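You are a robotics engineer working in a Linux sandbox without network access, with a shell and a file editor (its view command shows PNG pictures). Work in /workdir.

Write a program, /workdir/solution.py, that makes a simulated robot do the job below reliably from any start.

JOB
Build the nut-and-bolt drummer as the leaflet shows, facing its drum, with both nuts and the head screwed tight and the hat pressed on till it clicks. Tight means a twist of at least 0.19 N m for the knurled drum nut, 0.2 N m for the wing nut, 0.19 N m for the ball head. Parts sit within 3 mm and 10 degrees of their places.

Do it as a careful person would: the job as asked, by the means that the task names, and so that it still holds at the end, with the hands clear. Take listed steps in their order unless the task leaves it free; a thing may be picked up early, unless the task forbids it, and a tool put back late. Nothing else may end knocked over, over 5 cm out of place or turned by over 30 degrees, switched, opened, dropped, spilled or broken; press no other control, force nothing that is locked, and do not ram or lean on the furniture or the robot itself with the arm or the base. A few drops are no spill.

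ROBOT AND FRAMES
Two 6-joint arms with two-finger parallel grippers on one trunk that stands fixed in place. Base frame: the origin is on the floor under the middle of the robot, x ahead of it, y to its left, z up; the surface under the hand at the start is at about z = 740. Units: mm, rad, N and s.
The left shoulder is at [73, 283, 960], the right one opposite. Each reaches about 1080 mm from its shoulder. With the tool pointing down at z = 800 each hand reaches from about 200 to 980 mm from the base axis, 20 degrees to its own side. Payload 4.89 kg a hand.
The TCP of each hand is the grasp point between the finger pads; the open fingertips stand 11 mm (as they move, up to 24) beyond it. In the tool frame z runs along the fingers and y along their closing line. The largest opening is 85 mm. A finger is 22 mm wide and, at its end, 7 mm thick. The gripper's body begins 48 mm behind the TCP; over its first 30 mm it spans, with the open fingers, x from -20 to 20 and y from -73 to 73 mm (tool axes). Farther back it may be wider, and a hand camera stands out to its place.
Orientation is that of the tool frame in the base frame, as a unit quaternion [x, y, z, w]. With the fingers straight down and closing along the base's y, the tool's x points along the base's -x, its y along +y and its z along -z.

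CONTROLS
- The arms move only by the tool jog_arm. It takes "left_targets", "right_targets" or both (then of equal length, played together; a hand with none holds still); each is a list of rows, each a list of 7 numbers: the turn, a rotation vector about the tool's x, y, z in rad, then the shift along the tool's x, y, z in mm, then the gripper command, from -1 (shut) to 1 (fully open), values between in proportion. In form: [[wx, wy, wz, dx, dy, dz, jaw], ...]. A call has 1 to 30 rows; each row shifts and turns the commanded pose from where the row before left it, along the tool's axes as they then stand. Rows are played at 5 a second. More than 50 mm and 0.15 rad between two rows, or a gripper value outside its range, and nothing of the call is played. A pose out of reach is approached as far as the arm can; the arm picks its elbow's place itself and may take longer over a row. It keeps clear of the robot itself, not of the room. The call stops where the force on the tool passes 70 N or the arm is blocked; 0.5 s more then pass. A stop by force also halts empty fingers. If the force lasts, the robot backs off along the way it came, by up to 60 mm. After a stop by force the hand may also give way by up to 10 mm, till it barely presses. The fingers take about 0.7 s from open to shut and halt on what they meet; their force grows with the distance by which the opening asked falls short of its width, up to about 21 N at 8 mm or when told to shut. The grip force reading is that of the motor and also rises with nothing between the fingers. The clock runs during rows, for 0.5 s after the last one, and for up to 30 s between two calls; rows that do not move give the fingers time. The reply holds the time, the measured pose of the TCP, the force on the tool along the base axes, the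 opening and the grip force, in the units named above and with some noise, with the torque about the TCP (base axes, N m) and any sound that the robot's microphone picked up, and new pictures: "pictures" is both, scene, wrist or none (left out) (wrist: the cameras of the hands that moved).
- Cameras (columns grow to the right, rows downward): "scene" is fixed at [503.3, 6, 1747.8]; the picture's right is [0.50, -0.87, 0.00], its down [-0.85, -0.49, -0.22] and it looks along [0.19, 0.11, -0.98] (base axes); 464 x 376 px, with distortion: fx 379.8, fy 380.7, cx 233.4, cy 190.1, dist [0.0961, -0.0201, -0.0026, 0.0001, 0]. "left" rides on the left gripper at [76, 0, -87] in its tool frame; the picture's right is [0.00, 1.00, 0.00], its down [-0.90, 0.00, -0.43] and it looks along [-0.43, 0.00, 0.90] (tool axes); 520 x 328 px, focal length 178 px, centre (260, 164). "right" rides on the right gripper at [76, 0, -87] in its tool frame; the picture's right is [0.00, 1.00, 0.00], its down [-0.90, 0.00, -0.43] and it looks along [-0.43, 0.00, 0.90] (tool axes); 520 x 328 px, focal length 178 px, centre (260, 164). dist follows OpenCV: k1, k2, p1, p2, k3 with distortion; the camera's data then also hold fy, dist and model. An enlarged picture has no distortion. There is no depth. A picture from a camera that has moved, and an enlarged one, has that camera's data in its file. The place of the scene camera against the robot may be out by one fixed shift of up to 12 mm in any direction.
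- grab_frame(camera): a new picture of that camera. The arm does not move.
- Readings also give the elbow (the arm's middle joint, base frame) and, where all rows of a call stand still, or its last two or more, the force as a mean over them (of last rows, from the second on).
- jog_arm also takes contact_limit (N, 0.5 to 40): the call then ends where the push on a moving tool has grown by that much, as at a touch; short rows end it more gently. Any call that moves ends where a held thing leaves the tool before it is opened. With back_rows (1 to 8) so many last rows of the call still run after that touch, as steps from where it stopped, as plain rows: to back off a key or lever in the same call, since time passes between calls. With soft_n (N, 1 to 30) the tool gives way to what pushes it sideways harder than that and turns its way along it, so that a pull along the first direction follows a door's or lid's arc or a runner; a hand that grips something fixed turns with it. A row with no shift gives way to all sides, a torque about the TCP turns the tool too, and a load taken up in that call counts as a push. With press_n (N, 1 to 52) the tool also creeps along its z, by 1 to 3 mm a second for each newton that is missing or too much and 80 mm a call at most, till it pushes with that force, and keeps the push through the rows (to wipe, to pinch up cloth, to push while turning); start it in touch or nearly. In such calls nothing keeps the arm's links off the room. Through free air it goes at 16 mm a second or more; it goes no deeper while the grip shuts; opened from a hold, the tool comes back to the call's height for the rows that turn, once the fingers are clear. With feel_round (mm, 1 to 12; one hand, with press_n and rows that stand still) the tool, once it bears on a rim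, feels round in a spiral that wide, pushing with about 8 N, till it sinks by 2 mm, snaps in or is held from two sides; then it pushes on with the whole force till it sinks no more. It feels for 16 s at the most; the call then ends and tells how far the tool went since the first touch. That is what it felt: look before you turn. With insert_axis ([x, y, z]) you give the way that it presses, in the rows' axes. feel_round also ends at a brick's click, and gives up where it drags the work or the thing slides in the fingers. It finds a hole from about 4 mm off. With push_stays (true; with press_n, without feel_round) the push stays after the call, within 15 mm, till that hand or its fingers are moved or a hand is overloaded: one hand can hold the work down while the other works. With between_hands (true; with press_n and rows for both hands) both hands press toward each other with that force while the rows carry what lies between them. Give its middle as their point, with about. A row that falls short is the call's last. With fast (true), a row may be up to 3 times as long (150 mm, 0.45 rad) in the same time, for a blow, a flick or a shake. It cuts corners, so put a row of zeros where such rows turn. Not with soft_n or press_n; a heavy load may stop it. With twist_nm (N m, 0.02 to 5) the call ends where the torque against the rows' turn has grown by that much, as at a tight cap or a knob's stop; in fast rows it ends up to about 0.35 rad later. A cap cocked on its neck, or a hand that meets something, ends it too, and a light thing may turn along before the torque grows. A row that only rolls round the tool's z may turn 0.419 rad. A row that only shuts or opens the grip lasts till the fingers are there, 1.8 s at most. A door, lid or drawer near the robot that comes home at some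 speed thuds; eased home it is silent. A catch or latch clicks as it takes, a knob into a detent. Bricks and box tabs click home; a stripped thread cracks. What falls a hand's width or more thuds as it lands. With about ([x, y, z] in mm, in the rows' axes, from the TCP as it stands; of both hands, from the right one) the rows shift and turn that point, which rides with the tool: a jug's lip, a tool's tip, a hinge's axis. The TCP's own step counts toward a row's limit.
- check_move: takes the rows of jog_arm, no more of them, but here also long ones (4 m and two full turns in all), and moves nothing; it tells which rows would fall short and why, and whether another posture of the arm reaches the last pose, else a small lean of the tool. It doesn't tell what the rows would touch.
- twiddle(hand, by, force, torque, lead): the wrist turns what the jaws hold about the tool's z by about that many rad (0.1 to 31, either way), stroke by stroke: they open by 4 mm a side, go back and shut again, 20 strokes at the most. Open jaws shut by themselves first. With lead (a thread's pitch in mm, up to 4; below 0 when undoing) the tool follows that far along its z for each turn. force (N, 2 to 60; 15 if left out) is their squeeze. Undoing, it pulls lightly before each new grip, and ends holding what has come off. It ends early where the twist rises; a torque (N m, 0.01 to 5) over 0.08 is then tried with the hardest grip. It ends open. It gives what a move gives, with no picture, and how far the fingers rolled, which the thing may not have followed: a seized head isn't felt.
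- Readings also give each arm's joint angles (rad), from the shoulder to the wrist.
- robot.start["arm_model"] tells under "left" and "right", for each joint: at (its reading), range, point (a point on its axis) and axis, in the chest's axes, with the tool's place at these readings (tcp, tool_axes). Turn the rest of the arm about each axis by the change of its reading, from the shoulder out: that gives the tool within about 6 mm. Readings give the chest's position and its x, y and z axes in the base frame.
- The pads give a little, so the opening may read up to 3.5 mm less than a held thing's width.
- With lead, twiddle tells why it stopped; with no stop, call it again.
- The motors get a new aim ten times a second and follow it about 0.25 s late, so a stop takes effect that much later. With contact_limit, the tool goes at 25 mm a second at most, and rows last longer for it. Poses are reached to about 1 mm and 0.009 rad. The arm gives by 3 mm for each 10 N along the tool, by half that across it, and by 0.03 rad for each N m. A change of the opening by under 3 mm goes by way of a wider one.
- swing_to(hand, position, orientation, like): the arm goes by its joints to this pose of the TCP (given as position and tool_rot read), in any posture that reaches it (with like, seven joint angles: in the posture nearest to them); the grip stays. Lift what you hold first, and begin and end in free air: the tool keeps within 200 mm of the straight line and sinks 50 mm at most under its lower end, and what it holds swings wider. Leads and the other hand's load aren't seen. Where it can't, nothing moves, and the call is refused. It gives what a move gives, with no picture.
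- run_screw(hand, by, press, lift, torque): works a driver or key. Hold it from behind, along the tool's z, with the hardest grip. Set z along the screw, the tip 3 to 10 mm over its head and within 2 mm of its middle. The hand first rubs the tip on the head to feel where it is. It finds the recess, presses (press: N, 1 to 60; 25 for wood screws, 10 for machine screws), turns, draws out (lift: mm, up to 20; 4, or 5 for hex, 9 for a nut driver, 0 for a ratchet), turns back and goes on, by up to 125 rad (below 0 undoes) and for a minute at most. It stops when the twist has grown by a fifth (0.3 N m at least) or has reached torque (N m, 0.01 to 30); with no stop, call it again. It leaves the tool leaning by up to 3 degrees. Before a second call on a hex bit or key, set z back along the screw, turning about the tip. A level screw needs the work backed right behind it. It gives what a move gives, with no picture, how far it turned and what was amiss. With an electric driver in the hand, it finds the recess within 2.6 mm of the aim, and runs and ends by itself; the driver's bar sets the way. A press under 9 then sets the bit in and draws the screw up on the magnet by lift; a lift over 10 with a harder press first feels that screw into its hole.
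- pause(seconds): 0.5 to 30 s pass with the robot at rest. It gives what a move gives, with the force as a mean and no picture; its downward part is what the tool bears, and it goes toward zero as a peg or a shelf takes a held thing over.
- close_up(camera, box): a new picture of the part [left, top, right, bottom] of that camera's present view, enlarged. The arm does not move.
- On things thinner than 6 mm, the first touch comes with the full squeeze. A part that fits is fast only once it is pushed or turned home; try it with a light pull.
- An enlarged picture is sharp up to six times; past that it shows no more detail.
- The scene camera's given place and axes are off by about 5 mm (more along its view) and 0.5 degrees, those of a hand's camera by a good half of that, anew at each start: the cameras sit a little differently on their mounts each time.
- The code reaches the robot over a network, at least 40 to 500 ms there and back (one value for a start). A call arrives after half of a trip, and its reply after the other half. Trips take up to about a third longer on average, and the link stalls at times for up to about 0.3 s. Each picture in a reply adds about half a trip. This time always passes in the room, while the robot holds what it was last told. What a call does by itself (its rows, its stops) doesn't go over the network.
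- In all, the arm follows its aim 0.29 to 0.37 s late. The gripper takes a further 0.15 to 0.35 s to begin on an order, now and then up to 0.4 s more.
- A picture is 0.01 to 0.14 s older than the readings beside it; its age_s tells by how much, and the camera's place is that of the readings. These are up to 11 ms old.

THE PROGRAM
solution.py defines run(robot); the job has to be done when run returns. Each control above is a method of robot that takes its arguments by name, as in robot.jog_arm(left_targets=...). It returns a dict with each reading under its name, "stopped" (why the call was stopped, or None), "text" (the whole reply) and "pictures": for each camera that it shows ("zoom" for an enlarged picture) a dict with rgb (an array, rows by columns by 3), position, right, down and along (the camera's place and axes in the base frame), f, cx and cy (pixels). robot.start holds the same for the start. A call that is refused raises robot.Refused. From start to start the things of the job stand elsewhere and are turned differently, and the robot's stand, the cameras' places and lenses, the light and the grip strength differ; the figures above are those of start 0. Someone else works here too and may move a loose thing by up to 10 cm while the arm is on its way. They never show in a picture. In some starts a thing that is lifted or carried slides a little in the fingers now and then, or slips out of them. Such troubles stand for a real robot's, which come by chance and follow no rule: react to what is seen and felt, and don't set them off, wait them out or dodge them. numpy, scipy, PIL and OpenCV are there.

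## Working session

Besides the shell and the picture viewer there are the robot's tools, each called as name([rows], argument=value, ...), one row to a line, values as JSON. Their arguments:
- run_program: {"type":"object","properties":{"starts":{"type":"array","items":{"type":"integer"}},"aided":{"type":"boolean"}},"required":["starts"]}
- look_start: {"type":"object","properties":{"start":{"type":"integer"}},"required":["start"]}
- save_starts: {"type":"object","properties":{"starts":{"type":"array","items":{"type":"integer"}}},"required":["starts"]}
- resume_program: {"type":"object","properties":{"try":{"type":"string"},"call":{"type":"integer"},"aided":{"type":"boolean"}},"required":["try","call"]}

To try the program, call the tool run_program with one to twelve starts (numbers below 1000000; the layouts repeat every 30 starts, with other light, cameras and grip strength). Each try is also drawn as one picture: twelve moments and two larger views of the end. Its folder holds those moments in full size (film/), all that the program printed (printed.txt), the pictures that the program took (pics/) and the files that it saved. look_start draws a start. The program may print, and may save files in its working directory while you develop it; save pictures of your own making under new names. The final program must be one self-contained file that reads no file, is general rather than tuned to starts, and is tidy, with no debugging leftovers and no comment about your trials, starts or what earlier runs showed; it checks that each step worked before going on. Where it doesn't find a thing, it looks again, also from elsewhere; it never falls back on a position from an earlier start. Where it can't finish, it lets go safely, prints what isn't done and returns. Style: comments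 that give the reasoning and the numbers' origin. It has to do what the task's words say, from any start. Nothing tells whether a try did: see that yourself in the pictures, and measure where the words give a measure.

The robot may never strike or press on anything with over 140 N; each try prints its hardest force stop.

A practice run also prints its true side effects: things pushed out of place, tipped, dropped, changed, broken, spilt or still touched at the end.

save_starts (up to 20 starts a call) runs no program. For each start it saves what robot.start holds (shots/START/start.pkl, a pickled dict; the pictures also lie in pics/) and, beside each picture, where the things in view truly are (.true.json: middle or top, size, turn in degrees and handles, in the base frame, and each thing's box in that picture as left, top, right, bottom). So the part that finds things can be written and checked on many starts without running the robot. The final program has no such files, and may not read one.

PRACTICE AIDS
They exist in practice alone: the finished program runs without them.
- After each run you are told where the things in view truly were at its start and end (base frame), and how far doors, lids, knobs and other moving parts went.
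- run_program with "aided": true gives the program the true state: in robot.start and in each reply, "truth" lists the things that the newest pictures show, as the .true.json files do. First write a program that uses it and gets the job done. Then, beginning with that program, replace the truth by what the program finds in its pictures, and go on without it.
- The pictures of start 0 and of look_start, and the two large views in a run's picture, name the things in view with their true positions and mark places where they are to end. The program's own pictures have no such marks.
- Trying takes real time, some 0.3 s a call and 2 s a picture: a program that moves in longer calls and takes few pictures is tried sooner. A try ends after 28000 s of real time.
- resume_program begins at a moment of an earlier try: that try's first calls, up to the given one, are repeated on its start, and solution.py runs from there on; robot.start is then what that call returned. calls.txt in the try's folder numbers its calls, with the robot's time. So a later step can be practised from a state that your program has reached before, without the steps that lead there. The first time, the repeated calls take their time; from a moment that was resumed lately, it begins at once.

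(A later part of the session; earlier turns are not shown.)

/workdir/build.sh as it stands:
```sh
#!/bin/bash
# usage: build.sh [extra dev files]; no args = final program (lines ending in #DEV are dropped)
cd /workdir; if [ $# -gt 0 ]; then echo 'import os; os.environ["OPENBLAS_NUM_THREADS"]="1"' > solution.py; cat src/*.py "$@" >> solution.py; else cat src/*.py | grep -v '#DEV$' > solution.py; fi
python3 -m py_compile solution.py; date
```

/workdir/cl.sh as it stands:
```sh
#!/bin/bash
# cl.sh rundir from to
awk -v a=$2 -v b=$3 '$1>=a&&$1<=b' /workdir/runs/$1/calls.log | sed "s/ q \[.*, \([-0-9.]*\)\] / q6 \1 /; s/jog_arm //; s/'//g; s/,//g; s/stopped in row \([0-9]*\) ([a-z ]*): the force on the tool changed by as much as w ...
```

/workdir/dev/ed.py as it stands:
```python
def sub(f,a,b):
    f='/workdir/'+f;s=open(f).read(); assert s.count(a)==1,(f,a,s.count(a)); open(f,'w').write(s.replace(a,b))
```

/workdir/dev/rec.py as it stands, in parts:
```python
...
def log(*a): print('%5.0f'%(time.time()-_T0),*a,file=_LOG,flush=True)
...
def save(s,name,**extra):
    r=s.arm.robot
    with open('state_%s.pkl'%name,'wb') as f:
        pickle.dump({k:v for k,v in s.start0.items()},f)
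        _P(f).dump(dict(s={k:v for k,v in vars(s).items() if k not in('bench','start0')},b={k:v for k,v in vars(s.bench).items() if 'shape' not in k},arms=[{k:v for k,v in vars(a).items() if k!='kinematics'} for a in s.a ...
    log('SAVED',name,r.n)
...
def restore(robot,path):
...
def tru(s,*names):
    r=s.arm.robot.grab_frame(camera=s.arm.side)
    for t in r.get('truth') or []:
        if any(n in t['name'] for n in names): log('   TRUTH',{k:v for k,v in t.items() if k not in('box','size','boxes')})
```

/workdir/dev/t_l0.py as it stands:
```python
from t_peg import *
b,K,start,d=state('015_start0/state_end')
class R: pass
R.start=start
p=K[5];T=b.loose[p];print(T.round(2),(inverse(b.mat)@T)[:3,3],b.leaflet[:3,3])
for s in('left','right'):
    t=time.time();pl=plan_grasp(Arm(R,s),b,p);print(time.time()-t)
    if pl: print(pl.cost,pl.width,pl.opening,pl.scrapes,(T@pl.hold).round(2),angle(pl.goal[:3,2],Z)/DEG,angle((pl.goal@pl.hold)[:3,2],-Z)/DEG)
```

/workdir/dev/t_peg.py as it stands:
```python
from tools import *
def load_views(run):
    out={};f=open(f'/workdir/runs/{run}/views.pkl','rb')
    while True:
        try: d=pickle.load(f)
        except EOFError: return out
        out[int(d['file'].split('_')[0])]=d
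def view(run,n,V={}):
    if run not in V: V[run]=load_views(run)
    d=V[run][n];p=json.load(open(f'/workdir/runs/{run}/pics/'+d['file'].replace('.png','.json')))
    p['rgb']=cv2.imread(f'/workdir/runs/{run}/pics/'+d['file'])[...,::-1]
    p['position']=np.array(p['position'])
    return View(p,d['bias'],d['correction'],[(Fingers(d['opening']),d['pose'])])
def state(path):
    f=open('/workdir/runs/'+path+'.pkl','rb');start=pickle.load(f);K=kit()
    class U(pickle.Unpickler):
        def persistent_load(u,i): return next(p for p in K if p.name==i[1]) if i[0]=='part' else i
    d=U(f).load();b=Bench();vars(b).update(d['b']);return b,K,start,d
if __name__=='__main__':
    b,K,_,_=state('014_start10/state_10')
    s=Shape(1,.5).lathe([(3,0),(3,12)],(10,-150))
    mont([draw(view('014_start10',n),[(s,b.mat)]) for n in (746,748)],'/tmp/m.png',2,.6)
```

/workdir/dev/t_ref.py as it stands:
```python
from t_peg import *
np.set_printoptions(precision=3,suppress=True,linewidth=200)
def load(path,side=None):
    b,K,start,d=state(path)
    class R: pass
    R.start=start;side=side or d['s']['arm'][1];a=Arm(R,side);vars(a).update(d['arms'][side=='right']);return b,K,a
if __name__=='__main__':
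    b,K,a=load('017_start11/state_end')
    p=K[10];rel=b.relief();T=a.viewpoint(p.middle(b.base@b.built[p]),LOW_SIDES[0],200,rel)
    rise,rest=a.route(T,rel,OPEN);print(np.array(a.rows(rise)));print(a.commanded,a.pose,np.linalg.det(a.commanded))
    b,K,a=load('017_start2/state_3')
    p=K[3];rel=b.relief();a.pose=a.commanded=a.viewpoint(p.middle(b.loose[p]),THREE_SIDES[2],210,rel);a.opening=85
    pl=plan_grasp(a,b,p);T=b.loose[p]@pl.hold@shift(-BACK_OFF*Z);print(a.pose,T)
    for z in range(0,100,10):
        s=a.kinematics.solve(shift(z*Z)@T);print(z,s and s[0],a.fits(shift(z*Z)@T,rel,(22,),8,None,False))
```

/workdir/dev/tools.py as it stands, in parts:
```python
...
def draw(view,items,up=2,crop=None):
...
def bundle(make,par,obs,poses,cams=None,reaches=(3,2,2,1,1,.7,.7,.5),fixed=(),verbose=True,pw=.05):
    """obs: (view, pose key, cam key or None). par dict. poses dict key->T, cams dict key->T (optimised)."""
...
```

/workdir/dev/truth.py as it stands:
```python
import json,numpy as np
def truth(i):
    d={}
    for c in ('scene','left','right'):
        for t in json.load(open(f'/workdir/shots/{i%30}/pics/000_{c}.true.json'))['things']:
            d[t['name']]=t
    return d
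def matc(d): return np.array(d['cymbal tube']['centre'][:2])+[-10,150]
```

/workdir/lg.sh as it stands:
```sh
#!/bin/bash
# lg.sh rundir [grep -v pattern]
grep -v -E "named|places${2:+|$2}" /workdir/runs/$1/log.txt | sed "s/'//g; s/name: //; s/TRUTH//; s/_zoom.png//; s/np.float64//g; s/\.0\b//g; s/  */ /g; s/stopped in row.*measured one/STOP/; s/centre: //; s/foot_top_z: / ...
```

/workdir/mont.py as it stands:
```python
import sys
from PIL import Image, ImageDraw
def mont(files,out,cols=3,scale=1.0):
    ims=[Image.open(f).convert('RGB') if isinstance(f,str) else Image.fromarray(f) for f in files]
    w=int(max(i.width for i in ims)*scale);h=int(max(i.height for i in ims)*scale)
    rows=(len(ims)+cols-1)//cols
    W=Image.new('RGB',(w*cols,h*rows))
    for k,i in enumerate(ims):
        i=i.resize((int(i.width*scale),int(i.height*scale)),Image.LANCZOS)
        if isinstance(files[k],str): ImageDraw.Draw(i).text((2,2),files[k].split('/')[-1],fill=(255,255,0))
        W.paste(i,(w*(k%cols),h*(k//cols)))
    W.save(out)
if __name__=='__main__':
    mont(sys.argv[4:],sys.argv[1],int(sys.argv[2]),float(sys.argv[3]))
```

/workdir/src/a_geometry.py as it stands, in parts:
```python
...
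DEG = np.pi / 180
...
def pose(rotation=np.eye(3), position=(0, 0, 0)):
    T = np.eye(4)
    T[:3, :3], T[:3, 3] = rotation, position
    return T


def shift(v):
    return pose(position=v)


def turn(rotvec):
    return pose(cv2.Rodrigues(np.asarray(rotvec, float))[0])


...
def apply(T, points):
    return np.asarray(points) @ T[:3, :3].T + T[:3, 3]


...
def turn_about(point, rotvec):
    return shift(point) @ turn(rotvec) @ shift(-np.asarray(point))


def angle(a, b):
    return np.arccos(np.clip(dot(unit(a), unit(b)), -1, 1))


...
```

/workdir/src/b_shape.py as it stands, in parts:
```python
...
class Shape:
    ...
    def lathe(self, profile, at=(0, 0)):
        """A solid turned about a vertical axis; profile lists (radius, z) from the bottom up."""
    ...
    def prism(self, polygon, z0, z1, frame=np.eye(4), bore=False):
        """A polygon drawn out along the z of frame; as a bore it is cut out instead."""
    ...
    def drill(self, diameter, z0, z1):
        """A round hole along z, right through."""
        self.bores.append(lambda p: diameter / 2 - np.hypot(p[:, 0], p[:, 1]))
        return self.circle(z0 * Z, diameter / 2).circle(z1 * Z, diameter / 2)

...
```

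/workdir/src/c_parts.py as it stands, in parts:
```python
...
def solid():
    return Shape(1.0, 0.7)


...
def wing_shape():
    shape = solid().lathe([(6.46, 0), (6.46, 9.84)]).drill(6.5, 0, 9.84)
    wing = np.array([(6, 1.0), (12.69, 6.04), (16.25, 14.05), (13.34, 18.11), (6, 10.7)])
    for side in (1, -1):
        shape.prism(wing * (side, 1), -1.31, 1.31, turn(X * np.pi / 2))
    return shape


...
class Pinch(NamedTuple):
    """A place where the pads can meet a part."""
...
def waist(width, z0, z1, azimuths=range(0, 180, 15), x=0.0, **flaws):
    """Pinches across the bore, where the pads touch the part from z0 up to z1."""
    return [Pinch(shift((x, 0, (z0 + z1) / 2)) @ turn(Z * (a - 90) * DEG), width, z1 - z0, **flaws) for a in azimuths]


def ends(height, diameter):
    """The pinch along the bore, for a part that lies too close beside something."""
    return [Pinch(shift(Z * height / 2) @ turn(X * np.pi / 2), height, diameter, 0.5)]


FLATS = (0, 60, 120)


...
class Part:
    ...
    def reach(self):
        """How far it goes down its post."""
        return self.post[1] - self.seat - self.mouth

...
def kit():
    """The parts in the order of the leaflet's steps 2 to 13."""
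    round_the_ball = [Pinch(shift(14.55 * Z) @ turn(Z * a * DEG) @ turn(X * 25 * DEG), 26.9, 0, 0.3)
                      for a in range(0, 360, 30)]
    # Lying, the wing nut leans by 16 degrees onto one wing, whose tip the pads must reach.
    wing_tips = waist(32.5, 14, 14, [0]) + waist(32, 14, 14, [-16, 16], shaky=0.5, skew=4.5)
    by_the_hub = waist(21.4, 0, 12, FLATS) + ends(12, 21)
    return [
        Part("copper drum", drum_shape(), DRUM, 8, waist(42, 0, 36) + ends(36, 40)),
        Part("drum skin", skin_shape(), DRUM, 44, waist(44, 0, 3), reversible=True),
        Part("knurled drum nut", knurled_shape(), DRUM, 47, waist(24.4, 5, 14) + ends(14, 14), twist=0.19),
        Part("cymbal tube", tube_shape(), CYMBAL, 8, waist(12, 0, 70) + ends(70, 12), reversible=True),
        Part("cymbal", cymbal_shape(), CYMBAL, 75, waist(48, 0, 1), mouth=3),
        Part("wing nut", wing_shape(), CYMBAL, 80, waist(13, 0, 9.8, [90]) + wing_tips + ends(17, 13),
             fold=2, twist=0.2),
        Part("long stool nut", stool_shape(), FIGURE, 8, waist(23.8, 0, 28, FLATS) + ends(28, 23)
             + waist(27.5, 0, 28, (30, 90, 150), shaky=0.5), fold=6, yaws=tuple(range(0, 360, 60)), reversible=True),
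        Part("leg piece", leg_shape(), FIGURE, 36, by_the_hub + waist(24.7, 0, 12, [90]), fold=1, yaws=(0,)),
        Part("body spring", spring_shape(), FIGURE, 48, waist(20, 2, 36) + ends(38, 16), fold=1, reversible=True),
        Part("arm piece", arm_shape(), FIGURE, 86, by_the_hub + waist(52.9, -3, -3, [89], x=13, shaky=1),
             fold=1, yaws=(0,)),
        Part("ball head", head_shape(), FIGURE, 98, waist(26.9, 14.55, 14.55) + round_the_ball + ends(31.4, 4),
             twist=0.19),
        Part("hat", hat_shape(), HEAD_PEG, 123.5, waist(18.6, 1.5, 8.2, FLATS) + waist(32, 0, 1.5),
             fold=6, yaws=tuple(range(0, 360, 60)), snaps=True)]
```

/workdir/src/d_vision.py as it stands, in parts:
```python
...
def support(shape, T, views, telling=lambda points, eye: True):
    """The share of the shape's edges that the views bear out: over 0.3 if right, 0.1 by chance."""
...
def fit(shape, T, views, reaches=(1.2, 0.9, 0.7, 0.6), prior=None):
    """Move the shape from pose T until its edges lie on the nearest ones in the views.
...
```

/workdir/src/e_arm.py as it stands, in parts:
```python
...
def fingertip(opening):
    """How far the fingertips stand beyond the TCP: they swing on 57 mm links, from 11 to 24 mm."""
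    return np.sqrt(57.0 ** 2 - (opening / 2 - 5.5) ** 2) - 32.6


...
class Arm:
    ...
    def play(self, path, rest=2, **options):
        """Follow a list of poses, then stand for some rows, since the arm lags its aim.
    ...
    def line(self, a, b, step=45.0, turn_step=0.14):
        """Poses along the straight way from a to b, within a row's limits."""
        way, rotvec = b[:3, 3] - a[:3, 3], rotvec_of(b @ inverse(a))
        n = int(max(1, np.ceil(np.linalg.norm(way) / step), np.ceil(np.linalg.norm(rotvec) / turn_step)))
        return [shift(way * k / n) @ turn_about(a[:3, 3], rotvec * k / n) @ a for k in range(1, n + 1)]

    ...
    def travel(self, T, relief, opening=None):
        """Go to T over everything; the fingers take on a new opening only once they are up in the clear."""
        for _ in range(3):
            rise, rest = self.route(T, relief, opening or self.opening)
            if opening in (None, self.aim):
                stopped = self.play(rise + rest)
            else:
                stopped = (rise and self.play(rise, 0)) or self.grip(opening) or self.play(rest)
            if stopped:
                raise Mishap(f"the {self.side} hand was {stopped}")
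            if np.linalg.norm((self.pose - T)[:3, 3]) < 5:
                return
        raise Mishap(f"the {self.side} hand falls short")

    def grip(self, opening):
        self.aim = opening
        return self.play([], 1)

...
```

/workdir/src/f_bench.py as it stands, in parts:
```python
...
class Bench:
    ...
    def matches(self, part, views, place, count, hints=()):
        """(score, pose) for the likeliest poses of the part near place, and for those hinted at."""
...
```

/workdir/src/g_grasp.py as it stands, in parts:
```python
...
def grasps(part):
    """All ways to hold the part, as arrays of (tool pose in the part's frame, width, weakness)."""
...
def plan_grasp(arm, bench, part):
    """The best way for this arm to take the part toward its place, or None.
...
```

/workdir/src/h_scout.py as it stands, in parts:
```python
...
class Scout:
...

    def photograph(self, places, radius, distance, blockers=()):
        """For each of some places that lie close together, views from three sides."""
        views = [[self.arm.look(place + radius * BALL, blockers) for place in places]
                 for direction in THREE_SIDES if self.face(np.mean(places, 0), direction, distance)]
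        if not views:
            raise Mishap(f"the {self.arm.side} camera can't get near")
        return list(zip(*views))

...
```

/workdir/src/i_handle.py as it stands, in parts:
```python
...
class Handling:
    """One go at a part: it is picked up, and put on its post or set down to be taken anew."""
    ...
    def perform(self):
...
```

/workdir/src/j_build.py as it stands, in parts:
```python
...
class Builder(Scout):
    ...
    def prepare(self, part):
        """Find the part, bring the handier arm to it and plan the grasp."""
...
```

```bash
cd /workdir && ./cl.sh 017_start0 478 486 | cut -c1-200; ./cl.sh 017_start0 544 553 | cut -c1-260; cd dev; cat > t_w.py <<'E'
from t_ref import *
run='017_start0';V=load_views(run);print([n for n in V if 470<n<500 or 570<n<615])
ns=[n for n in V if 470<n<481][-4:]+[n for n in V if 600<n<612][-4:]
mont([draw(view(run,n),[]) for n in ns],'/tmp/m.png',4,.45)
E
python3 t_w.py
```

```text
478 t 707.7 r 30  p [876.1 -0.2 791.1] o 37.1 0.1 F [-0.3 0.0 -0.2] M [-0.02 -0.02 -0.04] q6 -2.368 
479 t 709.0 r 3  p [876.7 1.5 788.3] o 37.1 0.1 F [-0.8 1.1 -0.2] M [0.01 -0.01 0.01] q6 -2.505 
481 t 711.6 r 8 {cl: 4.0} p [884.1 0.6 767.7] o 37.1 0.0 F [-0.1 0.3 0.2] M [0.01 0.01 -0.01] q6 -2.508 
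482 t 713.9 r 10 {cl: 4.0} p [882.9 1.2 764.9] o 37.1 0.0 F [0.6 -0.7 0.5] M [0.0 0.02 -0.03] q6 -2.506 TOUCH8
483 t 715.4 r 1  p [884.2 0.5 768.4] o 23.0 1.7 F [-0.5 -0.3 4.8] M [-0.1 0.03 0.03] q6 -2.508 
484 t 717.2 r 1  p [884.0 0.2 768.5] o 37.1 0.1 F [-0.3 0.2 1.0] M [0.01 -0.01 -0.02] q6 -2.508 
485 t 718.6 r 3  p [876.9 4.1 787.7] o 37.1 0.0 F [0.5 -0.5 0.6] M [0.03 0.01 -0.04] q6 -2.501 
486 t 720.8 r 1  p [876.7 3.8 788.3] o 85.2 0.1 F [0.8 -0.1 -0.5] M [0.0 -0.02 0.01] q6 -2.501 
544 t 839.4 r 12  p [855.1 29.6 791.0] o 21.5 0.0 F [0.5 -0.3 -0.4] M [0.0 0.01 -0.03] q6 0.771 
546 t 842.0 r 8 {cl: 4.0} p [869.2 29.3 772.7] o 21.5 0.0 F [0.6 0.3 -0.4] M [-0.01 0.0 0.04] q6 0.766 
547 t 844.6 r 9 {cl: 4.0} p [870.0 29.7 769.6] o 21.5 0.1 F [0.3 0.2 1.0] M [-0.04 -0.06 0.01] q6 0.764 
548 t 846.0 r 1  p [870.1 29.7 769.7] o 10.2 11.2 F [0.4 -0.2 0.4] M [-0.01 -0.05 -0.04] q6 0.766 
549 t 847.5 r 1  p [870.1 29.6 769.7] o 21.8 0.0 F [-0.3 0.4 -0.8] M [-0.02 0.01 0.03] q6 0.766 
550 t 848.8 r 3  p [856.3 30.9 789.5] o 21.8 0.0 F [-0.2 -0.2 0.6] M [-0.01 0.01 0.01] q6 0.773 
551 t 850.5 r 2  p [855.7 30.1 804.6] o 21.8 0.1 F [-0.3 0.6 1.5] M [-0.01 -0.02 0.03] q6 0.773 
552 t 852.4 r 1  p [855.7 30.1 804.6] o 85.5 0.0 F [1.0 0.1 0.1] M [0.04 0.01 -0.02] q6 0.773 
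553 t 854.6 r 7  p [884.2 -98.9 823.4] o 85.5 0.1 F [-1.0 0.2 -0.8] M [0.04 0.0 0.0] q6 0.618 
[473, 475, 477, 480, 488, 490, 492, 495, 573, 575, 577, 580, 588, 590, 592, 595, 604, 606, 608, 611]
```

View /tmp/m.png

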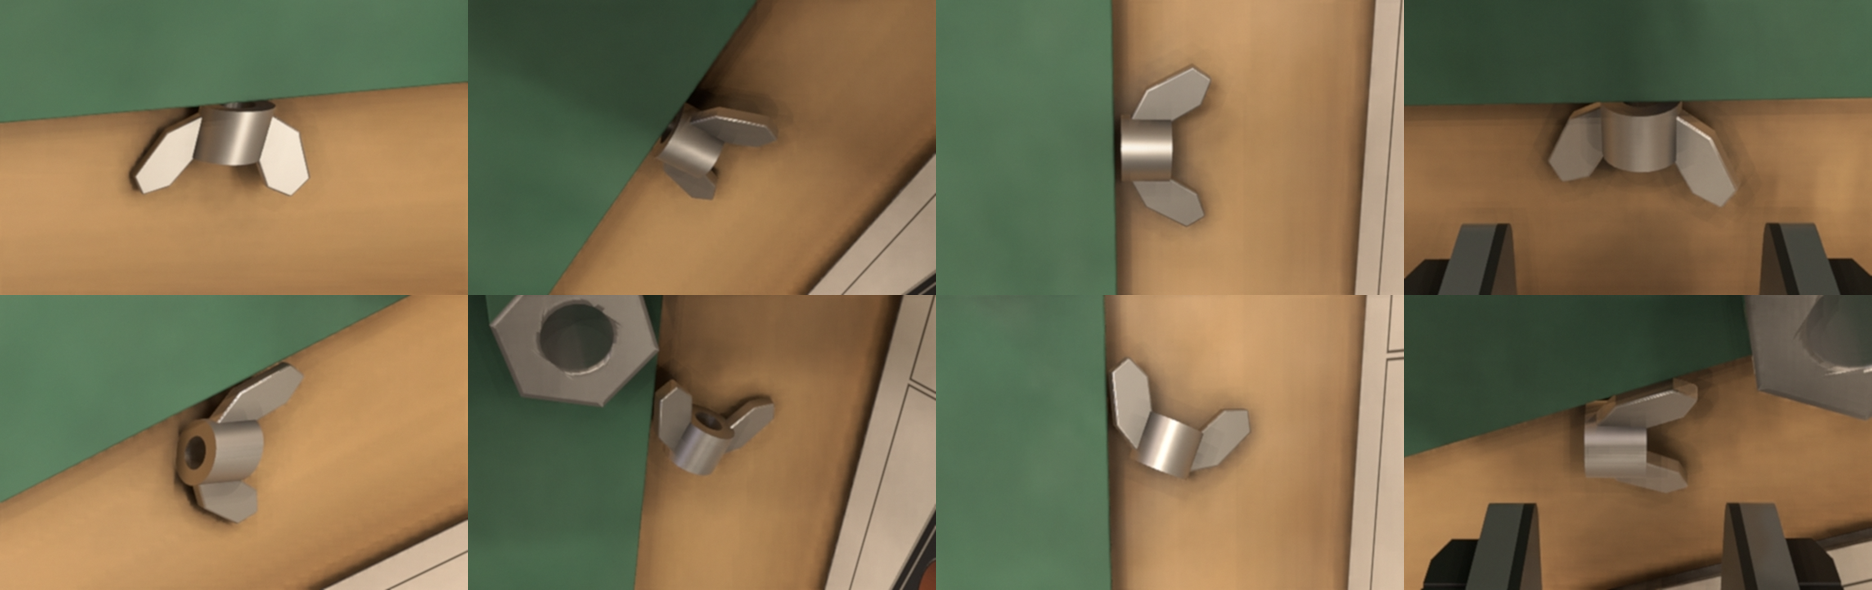

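```bash
cd /workdir && ./cl.sh 017_start0 435 441 | cut -c1-170;./cl.sh 017_start0 451 454 | cut -c1-170; ./cl.sh 017_start0 495 502 | cut -c1-250; grep "^48[23] " runs/017_start0/calls.log | cut -c150-; grep -c "give" runs/017_start*/calls.log
```

```text
435 t 627.2 r 13  p [881.8 4.2 789.1] o 36.7 0.0 F [0.3 0.3 -0.4] M [-0.02 0.03 -0.01] q6 0.361 
437 t 630.1 r 9 {cl: 4.0} p [882.8 4.5 766.2] o 36.7 0.0 F [-0.7 0.9 -0.1] M [0.01 0.0 -0.02] q6 0.361 
438 t 631.4 r 1  p [883.4 4.3 769.1] o 24.1 2.9 F [0.3 0.3 4.1] M [-0.01 -0.01 0.01] q6 0.363 
439 t 633.0 r 1  p [883.4 4.0 766.0] o 37.5 0.0 F [-0.9 -0.3 0.1] M [-0.01 0.04 -0.03] q6 0.361 
440 t 634.3 r 3  p [880.9 3.7 789.2] o 37.8 0.0 F [-0.3 -0.5 1.0] M [0.0 -0.01 -0.02] q6 0.361 
441 t 636.6 r 1  p [880.9 3.7 789.1] o 85.1 0.0 F [0.2 -0.1 -0.1] M [0.02 0.0 0.01] q6 0.361 
451 t 652.6 r 9 {cl: 4.0} p [877.8 0.4 764.5] o 36.8 0.1 F [0.9 0.2 -0.7] M [0.02 0.01 -0.03] q6 0.435 
452 t 654.0 r 1  p [878.1 0.8 768.3] o 23.9 3.1 F [-0.2 0.2 5.4] M [-0.1 0.01 -0.01] q6 0.435 
453 t 655.8 r 1  p [878.3 0.6 768.1] o 36.6 0.2 F [0.2 0.2 -0.2] M [0.01 0.01 0.02] q6 0.435 
454 t 657.5 r 4  p [877.2 1.3 788.6] o 36.6 0.0 F [0.2 0.0 0.5] M [0.01 0.0 0.0] q6 0.435 
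495 t 742.3 r 3  p [877.4 3.5 788.3] o 37.4 0.0 F [0.4 0.6 0.2] M [-0.01 0.03 0.04] q6 -2.538 
497 t 744.9 r 8 {cl: 4.0} p [884.8 2.3 767.3] o 37.4 0.1 F [0.0 0.4 0.3] M [0.01 -0.01 0.01] q6 -2.541 
498 t 747.7 r 10 {cl: 4.0} p [885.5 3.0 764.7] o 37.4 0.2 F [-0.9 1.4 3.4] M [-0.06 0.0 -0.04] q6 -2.541 
499 t 749.4 r 1  p [885.7 2.9 765.6] o 32.5 19.4 F [-0.2 0.6 4.3] M [0.0 0.03 -0.05] q6 -2.541 
500 t 751.0 r 4 {cl: 10.0} p [886.1 3.3 783.4] o 32.5 19.9 F [-0.3 0.5 0.4] M [-0.01 0.03 -0.01] q6 -2.539 
501 t 753.0 r 30  p [867.0 -2.8 812.8] o 21.7 0.1 F [0.6 -0.1 -0.1] M [0.05 0.02 -0.01] q6 -2.285 stopped in row 6 (right hand): the held thing left the tool; the commanded pose is now the measured one
502 t 754.4 r 1  p [866.9 -2.4 812.7] o 37.6 0.0 F [1.4 -0.1 -0.3] M [0.02 0.0 0.01] q6 -2.285 
2.115, 1.731, -2.506] stopped in row 8 (right hand): the force on the tool changed by as much as was asked; the commanded pose now lies on the row's line, as far along as the tool got
 
runs/017_start0/calls.log:0
runs/017_start11/calls.log:0
runs/017_start17/calls.log:0
runs/017_start2/calls.log:0
runs/017_start6/calls.log:0
runs/017_start9/calls.log:0
```

```bash
cd /workdir/dev; sed -n 17,80p tools.py; cat > t_w.py <<'E'
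from t_ref import *
run='017_start0';b,K,a=load(run+'/state_5');p=K[5]
views=[view(run,n) for n in (473,475,477,480)]
T=fit(p.shape,b.loose[p],views);print(T,support(p.shape,T,views))
mont([draw(v,[(p.shape,T)]) for v in views],'/tmp/m.png',2,.7)
E
python3 t_w.py
```

```text
        c=(allp.min(0)+allp.max(0))/2*up if len(allp) else view.size/2*up
        im=cv2.getRectSubPix(im,(crop,crop),(float(int(c[0]))+.5,float(int(c[1]))+.5))
    return im
def vec6(x): return shift(x[3:])@turn(np.array(x[:3])*.01)
def bundle(make,par,obs,poses,cams=None,reaches=(3,2,2,1,1,.7,.7,.5),fixed=(),verbose=True,pw=.05):
    """obs: (view, pose key, cam key or None). par dict. poses dict key->T, cams dict key->T (optimised)."""
    cams=cams or {}
    names=[k for k in par if k not in fixed]
    for reach in reaches:
        shape=make(**par); pert=[]
        for k in names:
            for e in (1e-3,-1e-3):
                s=make(**{**par,k:par[k]+e})
                if len(s.creases)==len(shape.creases) and len(s.rings)==len(shape.rings): break
            pert.append((s,e))
        pk=[k for k in poses if k not in fixed];ck=list(cams);n=len(names)+6*len(pk)+6*len(ck)
        A=np.eye(n)*pw;b=np.zeros(n);ss=[0,0]
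        for v,p,c in obs:
            if c is not None: v.camera=v.given@cams[c]
            T=poses[p];eye=apply(inverse(T),v.eye)
            rows=shape.all_edges(eye);P=apply(T,rows[:,:3]);ok=~shape.hides(rows[:,:3],eye)&v.shows(P)
            if ok.sum()<3: continue
            P=P[ok];px,nr,sc,seen=v.trace(P,rows[ok,3:6]@T[:3,:3].T,rows[ok,6])
            r=max(reach,2.5*sc.mean())
            way,tr=v.nearest_edges(px,nr,r/sc.mean());way=way*sc
            ac=np.c_[nr,-dot(nr,px-v.centre)/v.f]@v.camera[:3,:3].T
            w=seen*tr/(1+(way/(.3*r))**2)*np.minimum(1,(.25/sc)**2)
            J=np.zeros((len(P),n))
            for i,(s,e) in enumerate(pert):
                r2=s.all_edges(eye)
                if len(r2)==len(rows): J[:,i]=dot(ac,apply(T,r2[ok,:3])-P)/e
            if p in pk:
                i=len(names)+6*pk.index(p);J[:,i:i+3]=np.cross(P-T[:3,3],ac)@T[:3,:3]*.01;J[:,i+3:i+6]=ac@T[:3,:3]
            if c is not None:
                i=len(names)+6*len(pk)+6*ck.index(c);C=v.camera;J[:,i:i+3]=-np.cross(P-C[:3,3],ac)@C[:3,:3]*.01;J[:,i+3:i+6]=-ac@C[:3,:3]
            A+=J.T@(J*w[:,None]);b+=J.T@(w*way);ss[0]+=(w*way**2).sum();ss[1]+=w.sum()
        x=np.linalg.solve(A,b)
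        for i,k in enumerate(names): par[k]+=float(np.clip(x[i],-1.5,1.5))
        for j,k in enumerate(pk): i=len(names)+6*j;poses[k]=poses[k]@vec6(x[i:i+6])
        for j,k in enumerate(ck): i=len(names)+6*len(pk)+6*j;cams[k]=cams[k]@vec6(x[i:i+6])
    if verbose:
        print('rms %.3f w %.0f'%((ss[0]/ss[1])**.5,ss[1]),{k:round(v,2) for k,v in par.items()})
        for k in pk: print(' pose',k,poses[k][:3,3],'tilt %.1f yaw %.1f'%(angle(poses[k][:3,2],Z)/DEG,np.arctan2(poses[k][1,0],poses[k][0,0])/DEG))
        for k in ck: print(' cam',k,cams[k][:3,3],rotvec_of(cams[k])/DEG)
    return par
def tri(views,pix):
    A=np.zeros((3,3));b=np.zeros(3)
    for v,p in zip(views,pix):
        d=unit(v.camera[:3,:3]@np.r_[(np.array(p)-v.centre)/v.f,1]);M=np.eye(3)-np.outer(d,d);A+=M;b+=M@v.eye
    return np.linalg.solve(A,b)
from PIL import Image
def load(d):
    out=[]
    with open(d+'/views.pkl','rb') as f:
        while True:
            try: m=pickle.load(f)
            except EOFError: break
            m['dir']=d;out.append(m)
    return out
def mkview(m,corr=None):
    p=json.load(open(m['dir']+'/pics/'+m['file'][:-3]+'json'));p['rgb']=np.array(Image.open(m['dir']+'/pics/'+m['file']).convert('RGB'))
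    v=View(p,m.get('bias',np.zeros(3)),m['correction'] if corr is None else corr,[(Fingers(m['opening']),m['pose'])]);v.m=m
    return v
[[ -0.005  -0.067   0.998 864.125]
 [  0.964  -0.266  -0.013   4.38 ]
 [  0.266   0.962   0.066 745.926]
 [  0.      0.      0.      1.   ]] 0.40402257708304556
```

View /tmp/m.png

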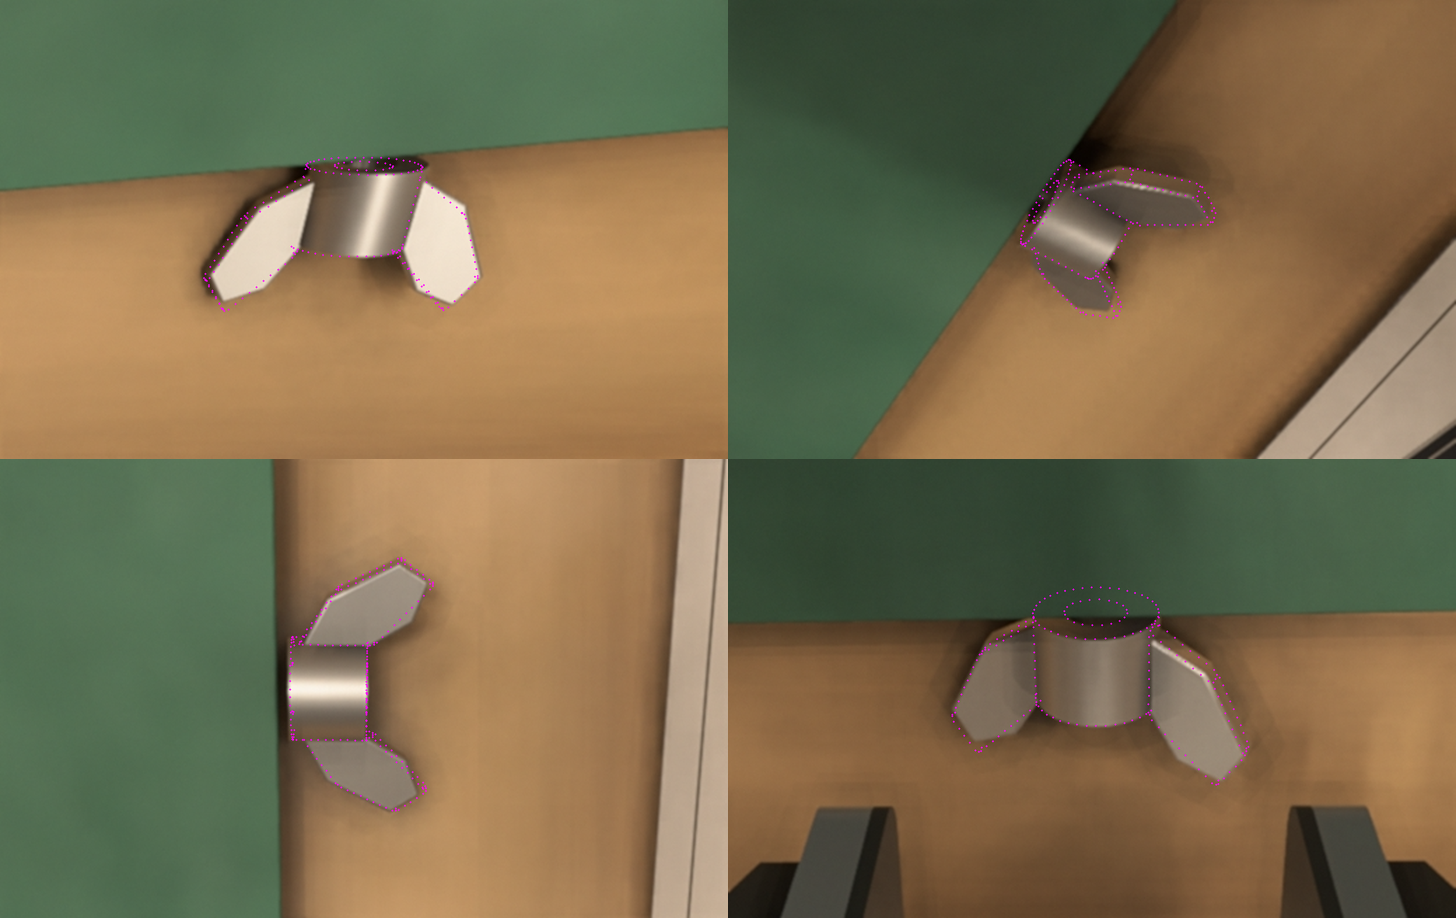

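```bash
cd /workdir/dev; sed -i 's/^def load(path/def load_arm(path/; s/=load(/=load_arm(/' t_ref.py; cat > t_w.py <<'E'
from t_ref import *
run='017_start0';b,K,a=load_arm(run+'/state_5');p=K[5]
obs=[];poses={}
for k,(ns,pl) in enumerate([((473,475,477,480),(873,4,746.5)),((520,522,524,527),(877.4,1,746)),((604,606,608,611),(875.7,35.8,746)),((633,635,637,640),(878,40.7,746))]):
    V=load_views(run);ns=[n for n in V if ns[0]-2<=n<=ns[-1]]
    views=[view(run,n) for n in ns]
    for v in views: v.blockers.append((b.mat_shape,b.mat))
    s,T=max(b.matches(p,views[:3],np.array(pl),8),key=lambda m:m[0]);print(ns,s);poses[k]=T;obs+=[(v,k,None) for v in views]
def make(r,h,z0,r1,z1,r2,z2,r3,z3,r4,z4,z5,t):
    shape = solid().lathe([(r, 0), (r, h)]).drill(6.5, 0, h)
    wing = np.array([(6,z0),(r1,z1),(r2,z2),(r3,z3),(r4,z4),(6,z5)])
    for side in (1, -1): shape.prism(wing * (side, 1), -t, t, turn(X * np.pi / 2))
    return shape
par=bundle(make,dict(r=6.46,h=9.84,z0=1.5,r1=12.7,z1=5.5,r2=16.25,z2=14.05,r3=13.8,z3=17.6,r4=9.5,z4=15.5,z5=9.5,t=1.31),obs,poses,reaches=(1.5,1.5,1,1,1,.7,.7,.7,.5,.5))
s=make(**par)
for k in poses: print(support(s,poses[k],[v for v,q,_ in obs if q==k][:3],b.off_the_edge),poses[k][2])
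E
python3 t_w.py
```

```text
[473, 475, 477, 480] 0.3071863133141473
[518, 520, 522, 527] 0.4203307861671641
[604, 606, 608, 611] 0.3740764479705511
[633, 635, 637, 640] 0.4413165570850441
rms 0.126 w 1253 {'r': 6.51, 'h': 10.19, 'z0': 1.79, 'r1': 11.96, 'z1': 5.18, 'r2': 16.23, 'z2': 14.05, 'r3': 13.86, 'z3': 17.69, 'r4': 8.95, 'z4': 15.9, 'z5': 10.46, 't': 1.23}
 pose 0 [863.482   4.518 746.533] tilt 89.4 yaw 89.3
 pose 1 [868.642   3.9   746.517] tilt 89.0 yaw 73.7
 pose 2 [872.317  27.336 746.387] tilt 89.9 yaw 158.8
 pose 3 [874.79   32.249 746.722] tilt 90.6 yaw 158.3
0.34740464223733253 [  0.269   0.963   0.011 746.533]
0.4675816634845155 [  0.278   0.96    0.017 746.517]
0.43702639721094266 [  0.28    0.96    0.001 746.387]
0.5192771636112135 [  0.282   0.96   -0.01  746.722]
```

```bash
cd /workdir && python3 - <<'E'
import sys; sys.path.insert(0,'dev')
from ed import sub
sub('src/c_parts.py','''    shape = solid().lathe([(6.46, 0), (6.46, 9.84)]).drill(6.5, 0, 9.84)
    wing = np.array([(6, 1.0), (12.69, 6.04), (16.25, 14.05), (13.34, 18.11), (6, 10.7)])
''','''    shape = solid().lathe([(6.5, 0), (6.5, 10.1)]).drill(6.5, 0, 10.1)
    wing = np.array([(6, 1.8), (12, 5.2), (16.25, 14.05), (13.85, 17.7), (8.95, 15.9), (6, 10.45)])
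''')
sub('src/c_parts.py','''FLATS = (0, 60, 120)
''','''def lying_wing_pinches():
    """Lying, the wing nut leans by 16 degrees onto one wing, whose tip is then too low for the pads."""
    found = []
    for yaw, side in itertools.product((0, np.pi), (1, -1)):
        level = turn(Z * (yaw - side * 16 * DEG))      # its x is level, and its y points up or down
        slant = turn(-Y * 44 * DEG) @ turn(-Z * np.pi / 2)
        found += [
            Pinch(level @ shift((3.5, 2 * side, 8.8)) @ slant, 26.8, 4, 0.3, 2),    # boss's rim to high tip
            Pinch(level @ shift((4.8, 2.7 * side, 11)) @ turn(-Z * np.pi / 2), 22.5, 6, 1),     # its side to the tip
            Pinch(turn(Z * yaw) @ shift((0, 4.5 * side, 5.05)) @ turn(Y * np.pi / 2) @ turn(Z * np.pi / 2), 10.1, 9, 0.3)]     # its ends
    return found


FLATS = (0, 60, 120)
''')
sub('src/c_parts.py','''    # Lying, the wing nut leans by 16 degrees onto one wing, whose tip the pads must reach.
    wing_tips = waist(32.5, 14, 14, [0]) + waist(32, 14, 14, [-16, 16], shaky=0.5, skew=4.5)
''','')
sub('src/c_parts.py','waist(13, 0, 9.8, [90]) + wing_tips + ends(17, 13),','waist(13, 0, 9.8, [90]) + waist(32.5, 14, 14, [0]) + lying_wing_pinches(),')
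sub('src/h_scout.py','''    def photograph(self, places, radius, distance, blockers=()):
        """For each of some places that lie close together, views from three sides."""
''','''    def photograph(self, places, radius, distance):
        """For each of some places that lie close together, views from three sides."""
        blockers = [(self.bench.mat_shape, self.bench.mat)]
''')
sub('src/e_arm.py','''or self.grip(opening) or self.play(rest)''','''or self.grip(opening) \\
                    or self.play(self.line(self.commanded, rest[0]) + rest[1:])''')
E
cd dev; python3 t_rest.py 0 wing;  python3 t_rest.py 1 wing; sed -i 's/015_start0\/state_end/017_start0\/state_5/' t_l0.py; python3 t_l0.py
```

```text
wing nut    2% |  49: c4.8 w13 l19/30 >15 |   0: c0.8 w13 l0/0
wing nut   13% |  90: c6.7 w22 l15/44 >31 |   0: c1.6 w32 l0/0
wing nut   44% |  90: c6.4 w32 l15/41 >34 |   0: c0.8 w13 l0/0
wing nut   19% | 124: c10.0 w10 l37/2 >88 |  90: c6.7 w22 l15/44 >31 |   0: c0.7 w13 l0/0
wing nut    3% | 180: c6.5 w13 l45/60 >75 |   0: c0.6 w13 l0/0
wing nut    2% |  49: c4.7 w13 l19/30 >15 |   0: c0.8 w13 l0/0
wing nut   13% |  90: c6.7 w22 l15/44 >31 |   0: c1.6 w32 l0/0
wing nut   44% |  90: c6.7 w22 l15/44 >31 |   0: c1.7 w32 l0/0
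wing nut   19% | 120: c9.5 w32S l45/44 >31 |   0: c0.7 w13 l0/0
wing nut    3% | 180: c6.5 w13 l45/60 >75 |   0: c0.6 w13 l0/0
[[ -0.01  -0.05   1.   864.44]
 [  0.96  -0.28  -0.     4.19]
 [  0.28   0.96   0.05 745.68]
 [  0.     0.     0.     1.  ]] [124.22 -75.23  -5.2 ] [915.44  88.39 739.86]
2.6840105056762695
8.134446338580306 22.5 27.5 False [[  1.    -0.     0.05 874.31]
 [ -0.    -1.     0.01   8.79]
 [  0.05  -0.01  -1.   770.01]
 [  0.     0.     0.     1.  ]] 31.15730942567995 58.89047236712198
0.2081596851348877
8.134446338580306 22.5 27.5 False [[  1.    -0.     0.05 874.31]
 [ -0.    -1.     0.01   8.79]
 [  0.05  -0.01  -1.   770.01]
 [  0.     0.     0.     1.  ]] 31.15730942567995 58.89047236712198
```

```bash
cd /workdir && python3 - <<'E'
import sys; sys.path.insert(0,'dev')
from ed import sub
sub('src/c_parts.py','''Pinch(level @ shift((4.8, 2.7 * side, 11)) @ turn(-Z * np.pi / 2), 22.5, 6, 1),''','''Pinch(level @ shift((4.8, 2.7 * side, 11)) @ turn(-Z * np.pi / 2) @ turn(Y * np.pi / 2), 22.5, 2, 1, 3),''')
E
cat > dev/x3.py <<'E'
def run(robot):
    s,_=restore(robot,'017_start0/state_5');p=s.parts[5]
    for k in range(6):
        try:
            pl=s.prepare(p)
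            if pl.final: break
            Handling(s,p,pl).perform()
        except Mishap as m: log('MISHAP',m)
        tru(s,'wing')
    save(s,'end')
E
cd dev; cat > t_l1.py <<'E'
from t_ref import *
b,K,a=load_arm('017_start0/state_5');p=K[5];P=p.pinches
T=pose(np.array([[0,0,1],[.961,-.276,0],[.276,.961,0]]),(760,-100,757.5))
for yaw in (0,90,180):
  for k in range(3):
    p.pinches=P[2+k::3];grasps.cache_clear();b.loose[p]=L=turn_about(T[:3,3],Z*yaw*DEG)@T
    pl=plan_grasp(a,b,p)
    print(yaw,k,pl and (round(pl.cost,1),pl.width,pl.opening,bool(pl.scrapes),'lean',angle((L@pl.hold)[:3,2],-Z)//DEG,angle((pl.goal@pl.hold)[:3,2],-Z)//DEG,'up',pl.goal[2,:3],'tip',apply(pl.hold,Z*fingertip(pl.width))))
E
python3 t_l1.py | sed 's/np.float64//g'; cd ..; ./build.sh dev/rec.py dev/x3.py; grep -n "^427\|^ *427" runs/017_start0/calls.txt | cut -c1-100
```

```text
0 0 ((8.4), (26.8), (36.8), False, 'lean', (0.0), (1.0), 'up', array([0.279, 0.96 , 0.03 ]), 'tip', array([ 2.124, -5.29 ,  8.8  ]))
0 1 ((6.9), (22.5), (32.5), False, 'lean', (15.0), (43.0), 'up', array([0.169, 0.489, 0.856]), 'tip', array([ 4.752, -0.841, 10.411]))
0 2 ((7.0), (10.1), (20.1), False, 'lean', (43.0), (32.0), 'up', array([ 0.984, -0.017,  0.179]), 'tip', array([-4.299,  8.946,  5.05 ]))
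90 0 ((8.5), (26.8), (36.8), False, 'lean', (0.0), (1.0), 'up', array([0.279, 0.96 , 0.03 ]), 'tip', array([ 6.131, -6.439,  4.484]))
90 1 ((7.0), (22.5), (32.5), False, 'lean', (0.0), (58.0), 'up', array([0.169, 0.489, 0.856]), 'tip', array([ 4.531, -1.611, 11.   ]))
90 2 ((7.7), (10.1), (15.1), False, 'lean', (43.0), (32.0), 'up', array([ 0.984, -0.017,  0.179]), 'tip', array([-4.299,  8.946,  5.05 ]))
180 0 ((8.4), (26.8), (36.8), False, 'lean', (0.0), (1.0), 'up', array([0.279, 0.96 , 0.03 ]), 'tip', array([ 2.124, -5.29 ,  8.8  ]))
180 1 ((7.2), (22.5), (28.5), False, 'lean', (0.0), (58.0), 'up', array([0.169, 0.489, 0.856]), 'tip', array([ 4.531, -1.611, 11.   ]))
180 2 ((7.0), (10.1), (20.1), False, 'lean', (43.0), (32.0), 'up', array([ 0.984, -0.017,  0.179]), 'tip', array([-4.299,  8.946,  5.05 ]))
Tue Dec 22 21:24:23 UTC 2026
427:427 612.4 s grab_frame
```

resume_program(try="017_start0", call=427, aided=true)

```text
start 0: the program ran to its end; ended at 718 s after 62 calls; force stops 0; side effects: none; picture: runs/018_start0/film.png
truly, at the start (base frame, mm): copper drum middle [843.0, -194.0, 769.0], turned -140.0 degrees; drum skin middle [670.0, -155.0, 764.0], turned -90.0 degrees; cymbal tube middle [750.0, -70.0, 786.0], turned -90.0 degrees; cymbal middle [755.0, -155.0, 765.0], turned -90.0 degrees; long stool nut middle [842.0, 74.0, 765.0], turned 140.0 degrees; leg piece middle [759.0, 214.0, 759.0], turned -176.0 degrees; body spring middle [586.0, 304.0, 759.0], turned -59.0 degrees; arm piece middle [823.0, 338.0, 757.0], turned 45.0 degrees; knurled drum nut middle [605.0, 255.0, 749.0], turned -126.0 degrees; wing nut middle [873.0, 5.0, 746.0], turned -90.0 degrees; ball head middle [728.0, 308.0, 767.0], turned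 51.0 degrees; hat middle [797.0, 139.0, 758.0], turned -144.0 degrees; folded blue t-shirt middle [720.0, -378.0, 771.0], turned -89.0 degrees; folded blue t-shirt middle [728.0, -373.0, 750.0], turned -91.0 degrees; red t-shirt middle [737.0, 547.0, 779.0], its own corners (two of the hem, then the upper outer ends) [[763.0, 487.0, 745.0], [716.0, 537.0, 745.0], [749.0, 654.0, 745.0], [777.0, 571.0, 745.0]], the middle of its top edge [756.0, 563.0, 823.0], 17% lying open; white basket middle [725.0, 565.0, 770.0], turned -90.0 degrees
truly, at the end (base frame, mm): copper drum middle [694.0, 67.0, 777.0], turned -98.0 degrees; drum skin middle [693.0, 68.0, 796.0], turned -44.0 degrees; cymbal tube middle [689.0, 20.0, 794.0], turned -48.0 degrees; cymbal middle [688.0, 19.0, 828.0], turned -97.0 degrees; long stool nut middle [842.0, 74.0, 765.0], turned 140.0 degrees; leg piece middle [759.0, 214.0, 759.0], turned -176.0 degrees; body spring middle [586.0, 304.0, 759.0], turned -59.0 degrees; arm piece middle [823.0, 338.0, 757.0], turned 45.0 degrees; knurled drum nut middle [693.0, 68.0, 805.0], turned -71.0 degrees; wing nut middle [875.0, 7.0, 746.0], turned -115.0 degrees; ball head middle [728.0, 308.0, 767.0], turned 51.0 degrees; hat middle [797.0, 139.0, 758.0], turned -144.0 degrees; drummer leaflet middle [1012.0, 88.0, 873.0], turned -90.0 degrees; green work mat middle [740.0, 80.0, 767.0], turned -90.0 degrees; drummer base middle [694.0, 80.0, 804.0], turned -95.0 degrees; folded blue t-shirt middle [720.0, -378.0, 771.0], turned -89.0 degrees
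```

```bash
cd /workdir && ./lg.sh 018_start0 "base [0-9]|last look" | cut -c1-150; ./cl.sh 018_start0 434 442 | cut -c1-150; ./cl.sh 018_start0 451 458 | cut -c1-150
```

```text
 790 inspect wing nut 0.36 [872.37 4.22 746.24] [-0.82 0.14 0.39] 89
 790 plan right 9.37 32.5 37.5 final False lean 16 55 tip [ 0. -1.5 20. ] goal [657.94 -65.45 754.61]
 807 MISHAP the fingers are 23 mm apart, not 32
 808 {wing nut, [872, 6, 746], yaw: -88, tilt: 90, [735, 757]}
 823 inspect wing nut 0.33 [871.94 5.98 746.4 ] [-0.43 1.75 0.15] 86
 823 plan right 8.19 22.5 32.5 final False lean 4 58 tip [ 4.53 -1.61 17. ] goal [663.37 -64.55 754.33]
 850 MISHAP the fingers are 18 mm apart, not 22
 850 {wing nut, [875, 7, 746], yaw: -115, tilt: 90, [735, 757]}
 872 inspect wing nut 0.45 [874.45 6.17 746.33] [ 2.51 0.19 -0.07] 89
 872 MISHAP the right hand cant get hold of it
 874 {wing nut, [875, 7, 746], yaw: -115, tilt: 90, [735, 757]}
 892 inspect wing nut 0.49 [874.87 6.04 745.61] [ 0.42 -0.13 -0.72] 90
 892 MISHAP the left hand cant get hold of it
 894 {wing nut, [875, 7, 746], yaw: -115, tilt: 90, [735, 757]}
 904 inspect wing nut 0.53 [874.87 6.15 745.81] [0. 0.11 0.2 ] 90
 905 MISHAP the left hand cant get hold of it
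 907 {wing nut, [875, 7, 746], yaw: -115, tilt: 90, [735, 757]}
 918 inspect wing nut 0.45 [874.82 6.36 745.95] [-0.05 0.22 0.14] 89
 919 MISHAP the left hand cant get hold of it
 920 {wing nut, [875, 7, 746], yaw: -115, tilt: 90, [735, 757]}
 920 SAVED end 489
434 t 627.5 r 1  p [867.9 -61.5 860.3] o 38.2 0.1 F [0.3 0.0 0.8] M [0.0 0.0 0.03] q6 1.808 
435 t 631.0 r 14  p [882.9 -8.3 791.2] o 38.2 0.1 F [0.4 0.1 -0.3] M [0.0 0.02 0.01] q6 0.269 
437 t 633.6 r 8 {cl: 4.0} p [883.0 -2.0 770.2] o 38.2 0.0 F [-0.6 0.4 1.4] M [0.0 0.0 -0.01] q6 0.278 
438 t 635.7 r 10 {cl: 4.0} p [883.0 -2.3 768.4] o 38.1 0.1 F [0.8 1.0 0.5] M [0.0 0.01 -0.01] q6 0.278 TOUCH7
439 t 637.0 r 1  p [883.6 -2.6 770.5] o 23.3 0.4 F [0.5 -0.7 3.1] M [0.03 0.01 0.0] q6 0.276 
440 t 638.5 r 1  p [883.7 -2.2 768.4] o 37.7 0.1 F [-0.4 0.2 1.1] M [0.01 0.01 0.01] q6 0.278 
441 t 639.9 r 3  p [883.0 -8.6 791.8] o 38.1 0.1 F [-0.4 -0.1 1.1] M [0.07 0.05 -0.02] q6 0.271 
451 t 658.8 r 30  p [875.2 11.6 794.9] o 32.3 0.1 F [-0.4 -0.2 0.0] M [-0.01 0.01 -0.01] q6 -2.82 
452 t 660.0 r 2  p [875.5 11.3 794.8] o 32.3 0.0 F [-0.4 0.6 0.0] M [-0.04 0.04 0.02] q6 -2.817 
454 t 662.6 r 8 {cl: 4.0} p [877.5 10.0 771.3] o 32.3 0.0 F [0.1 0.1 -0.1] M [0.02 0.01 0.0] q6 -2.82 
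455 t 664.8 r 1  p [877.5 10.0 772.2] o 17.9 12.7 F [-0.3 -0.1 1.5] M [-0.01 0.01 0.01] q6 -2.82 
456 t 666.3 r 1  p [877.5 10.2 771.2] o 32.0 0.0 F [0.3 -0.7 0.5] M [-0.02 -0.01 0.04] q6 -2.82 
457 t 667.6 r 3  p [874.9 10.9 795.4] o 32.0 0.1 F [-0.3 0.3 0.6] M [0.02 0.0 -0.01] q6 -2.819 
```

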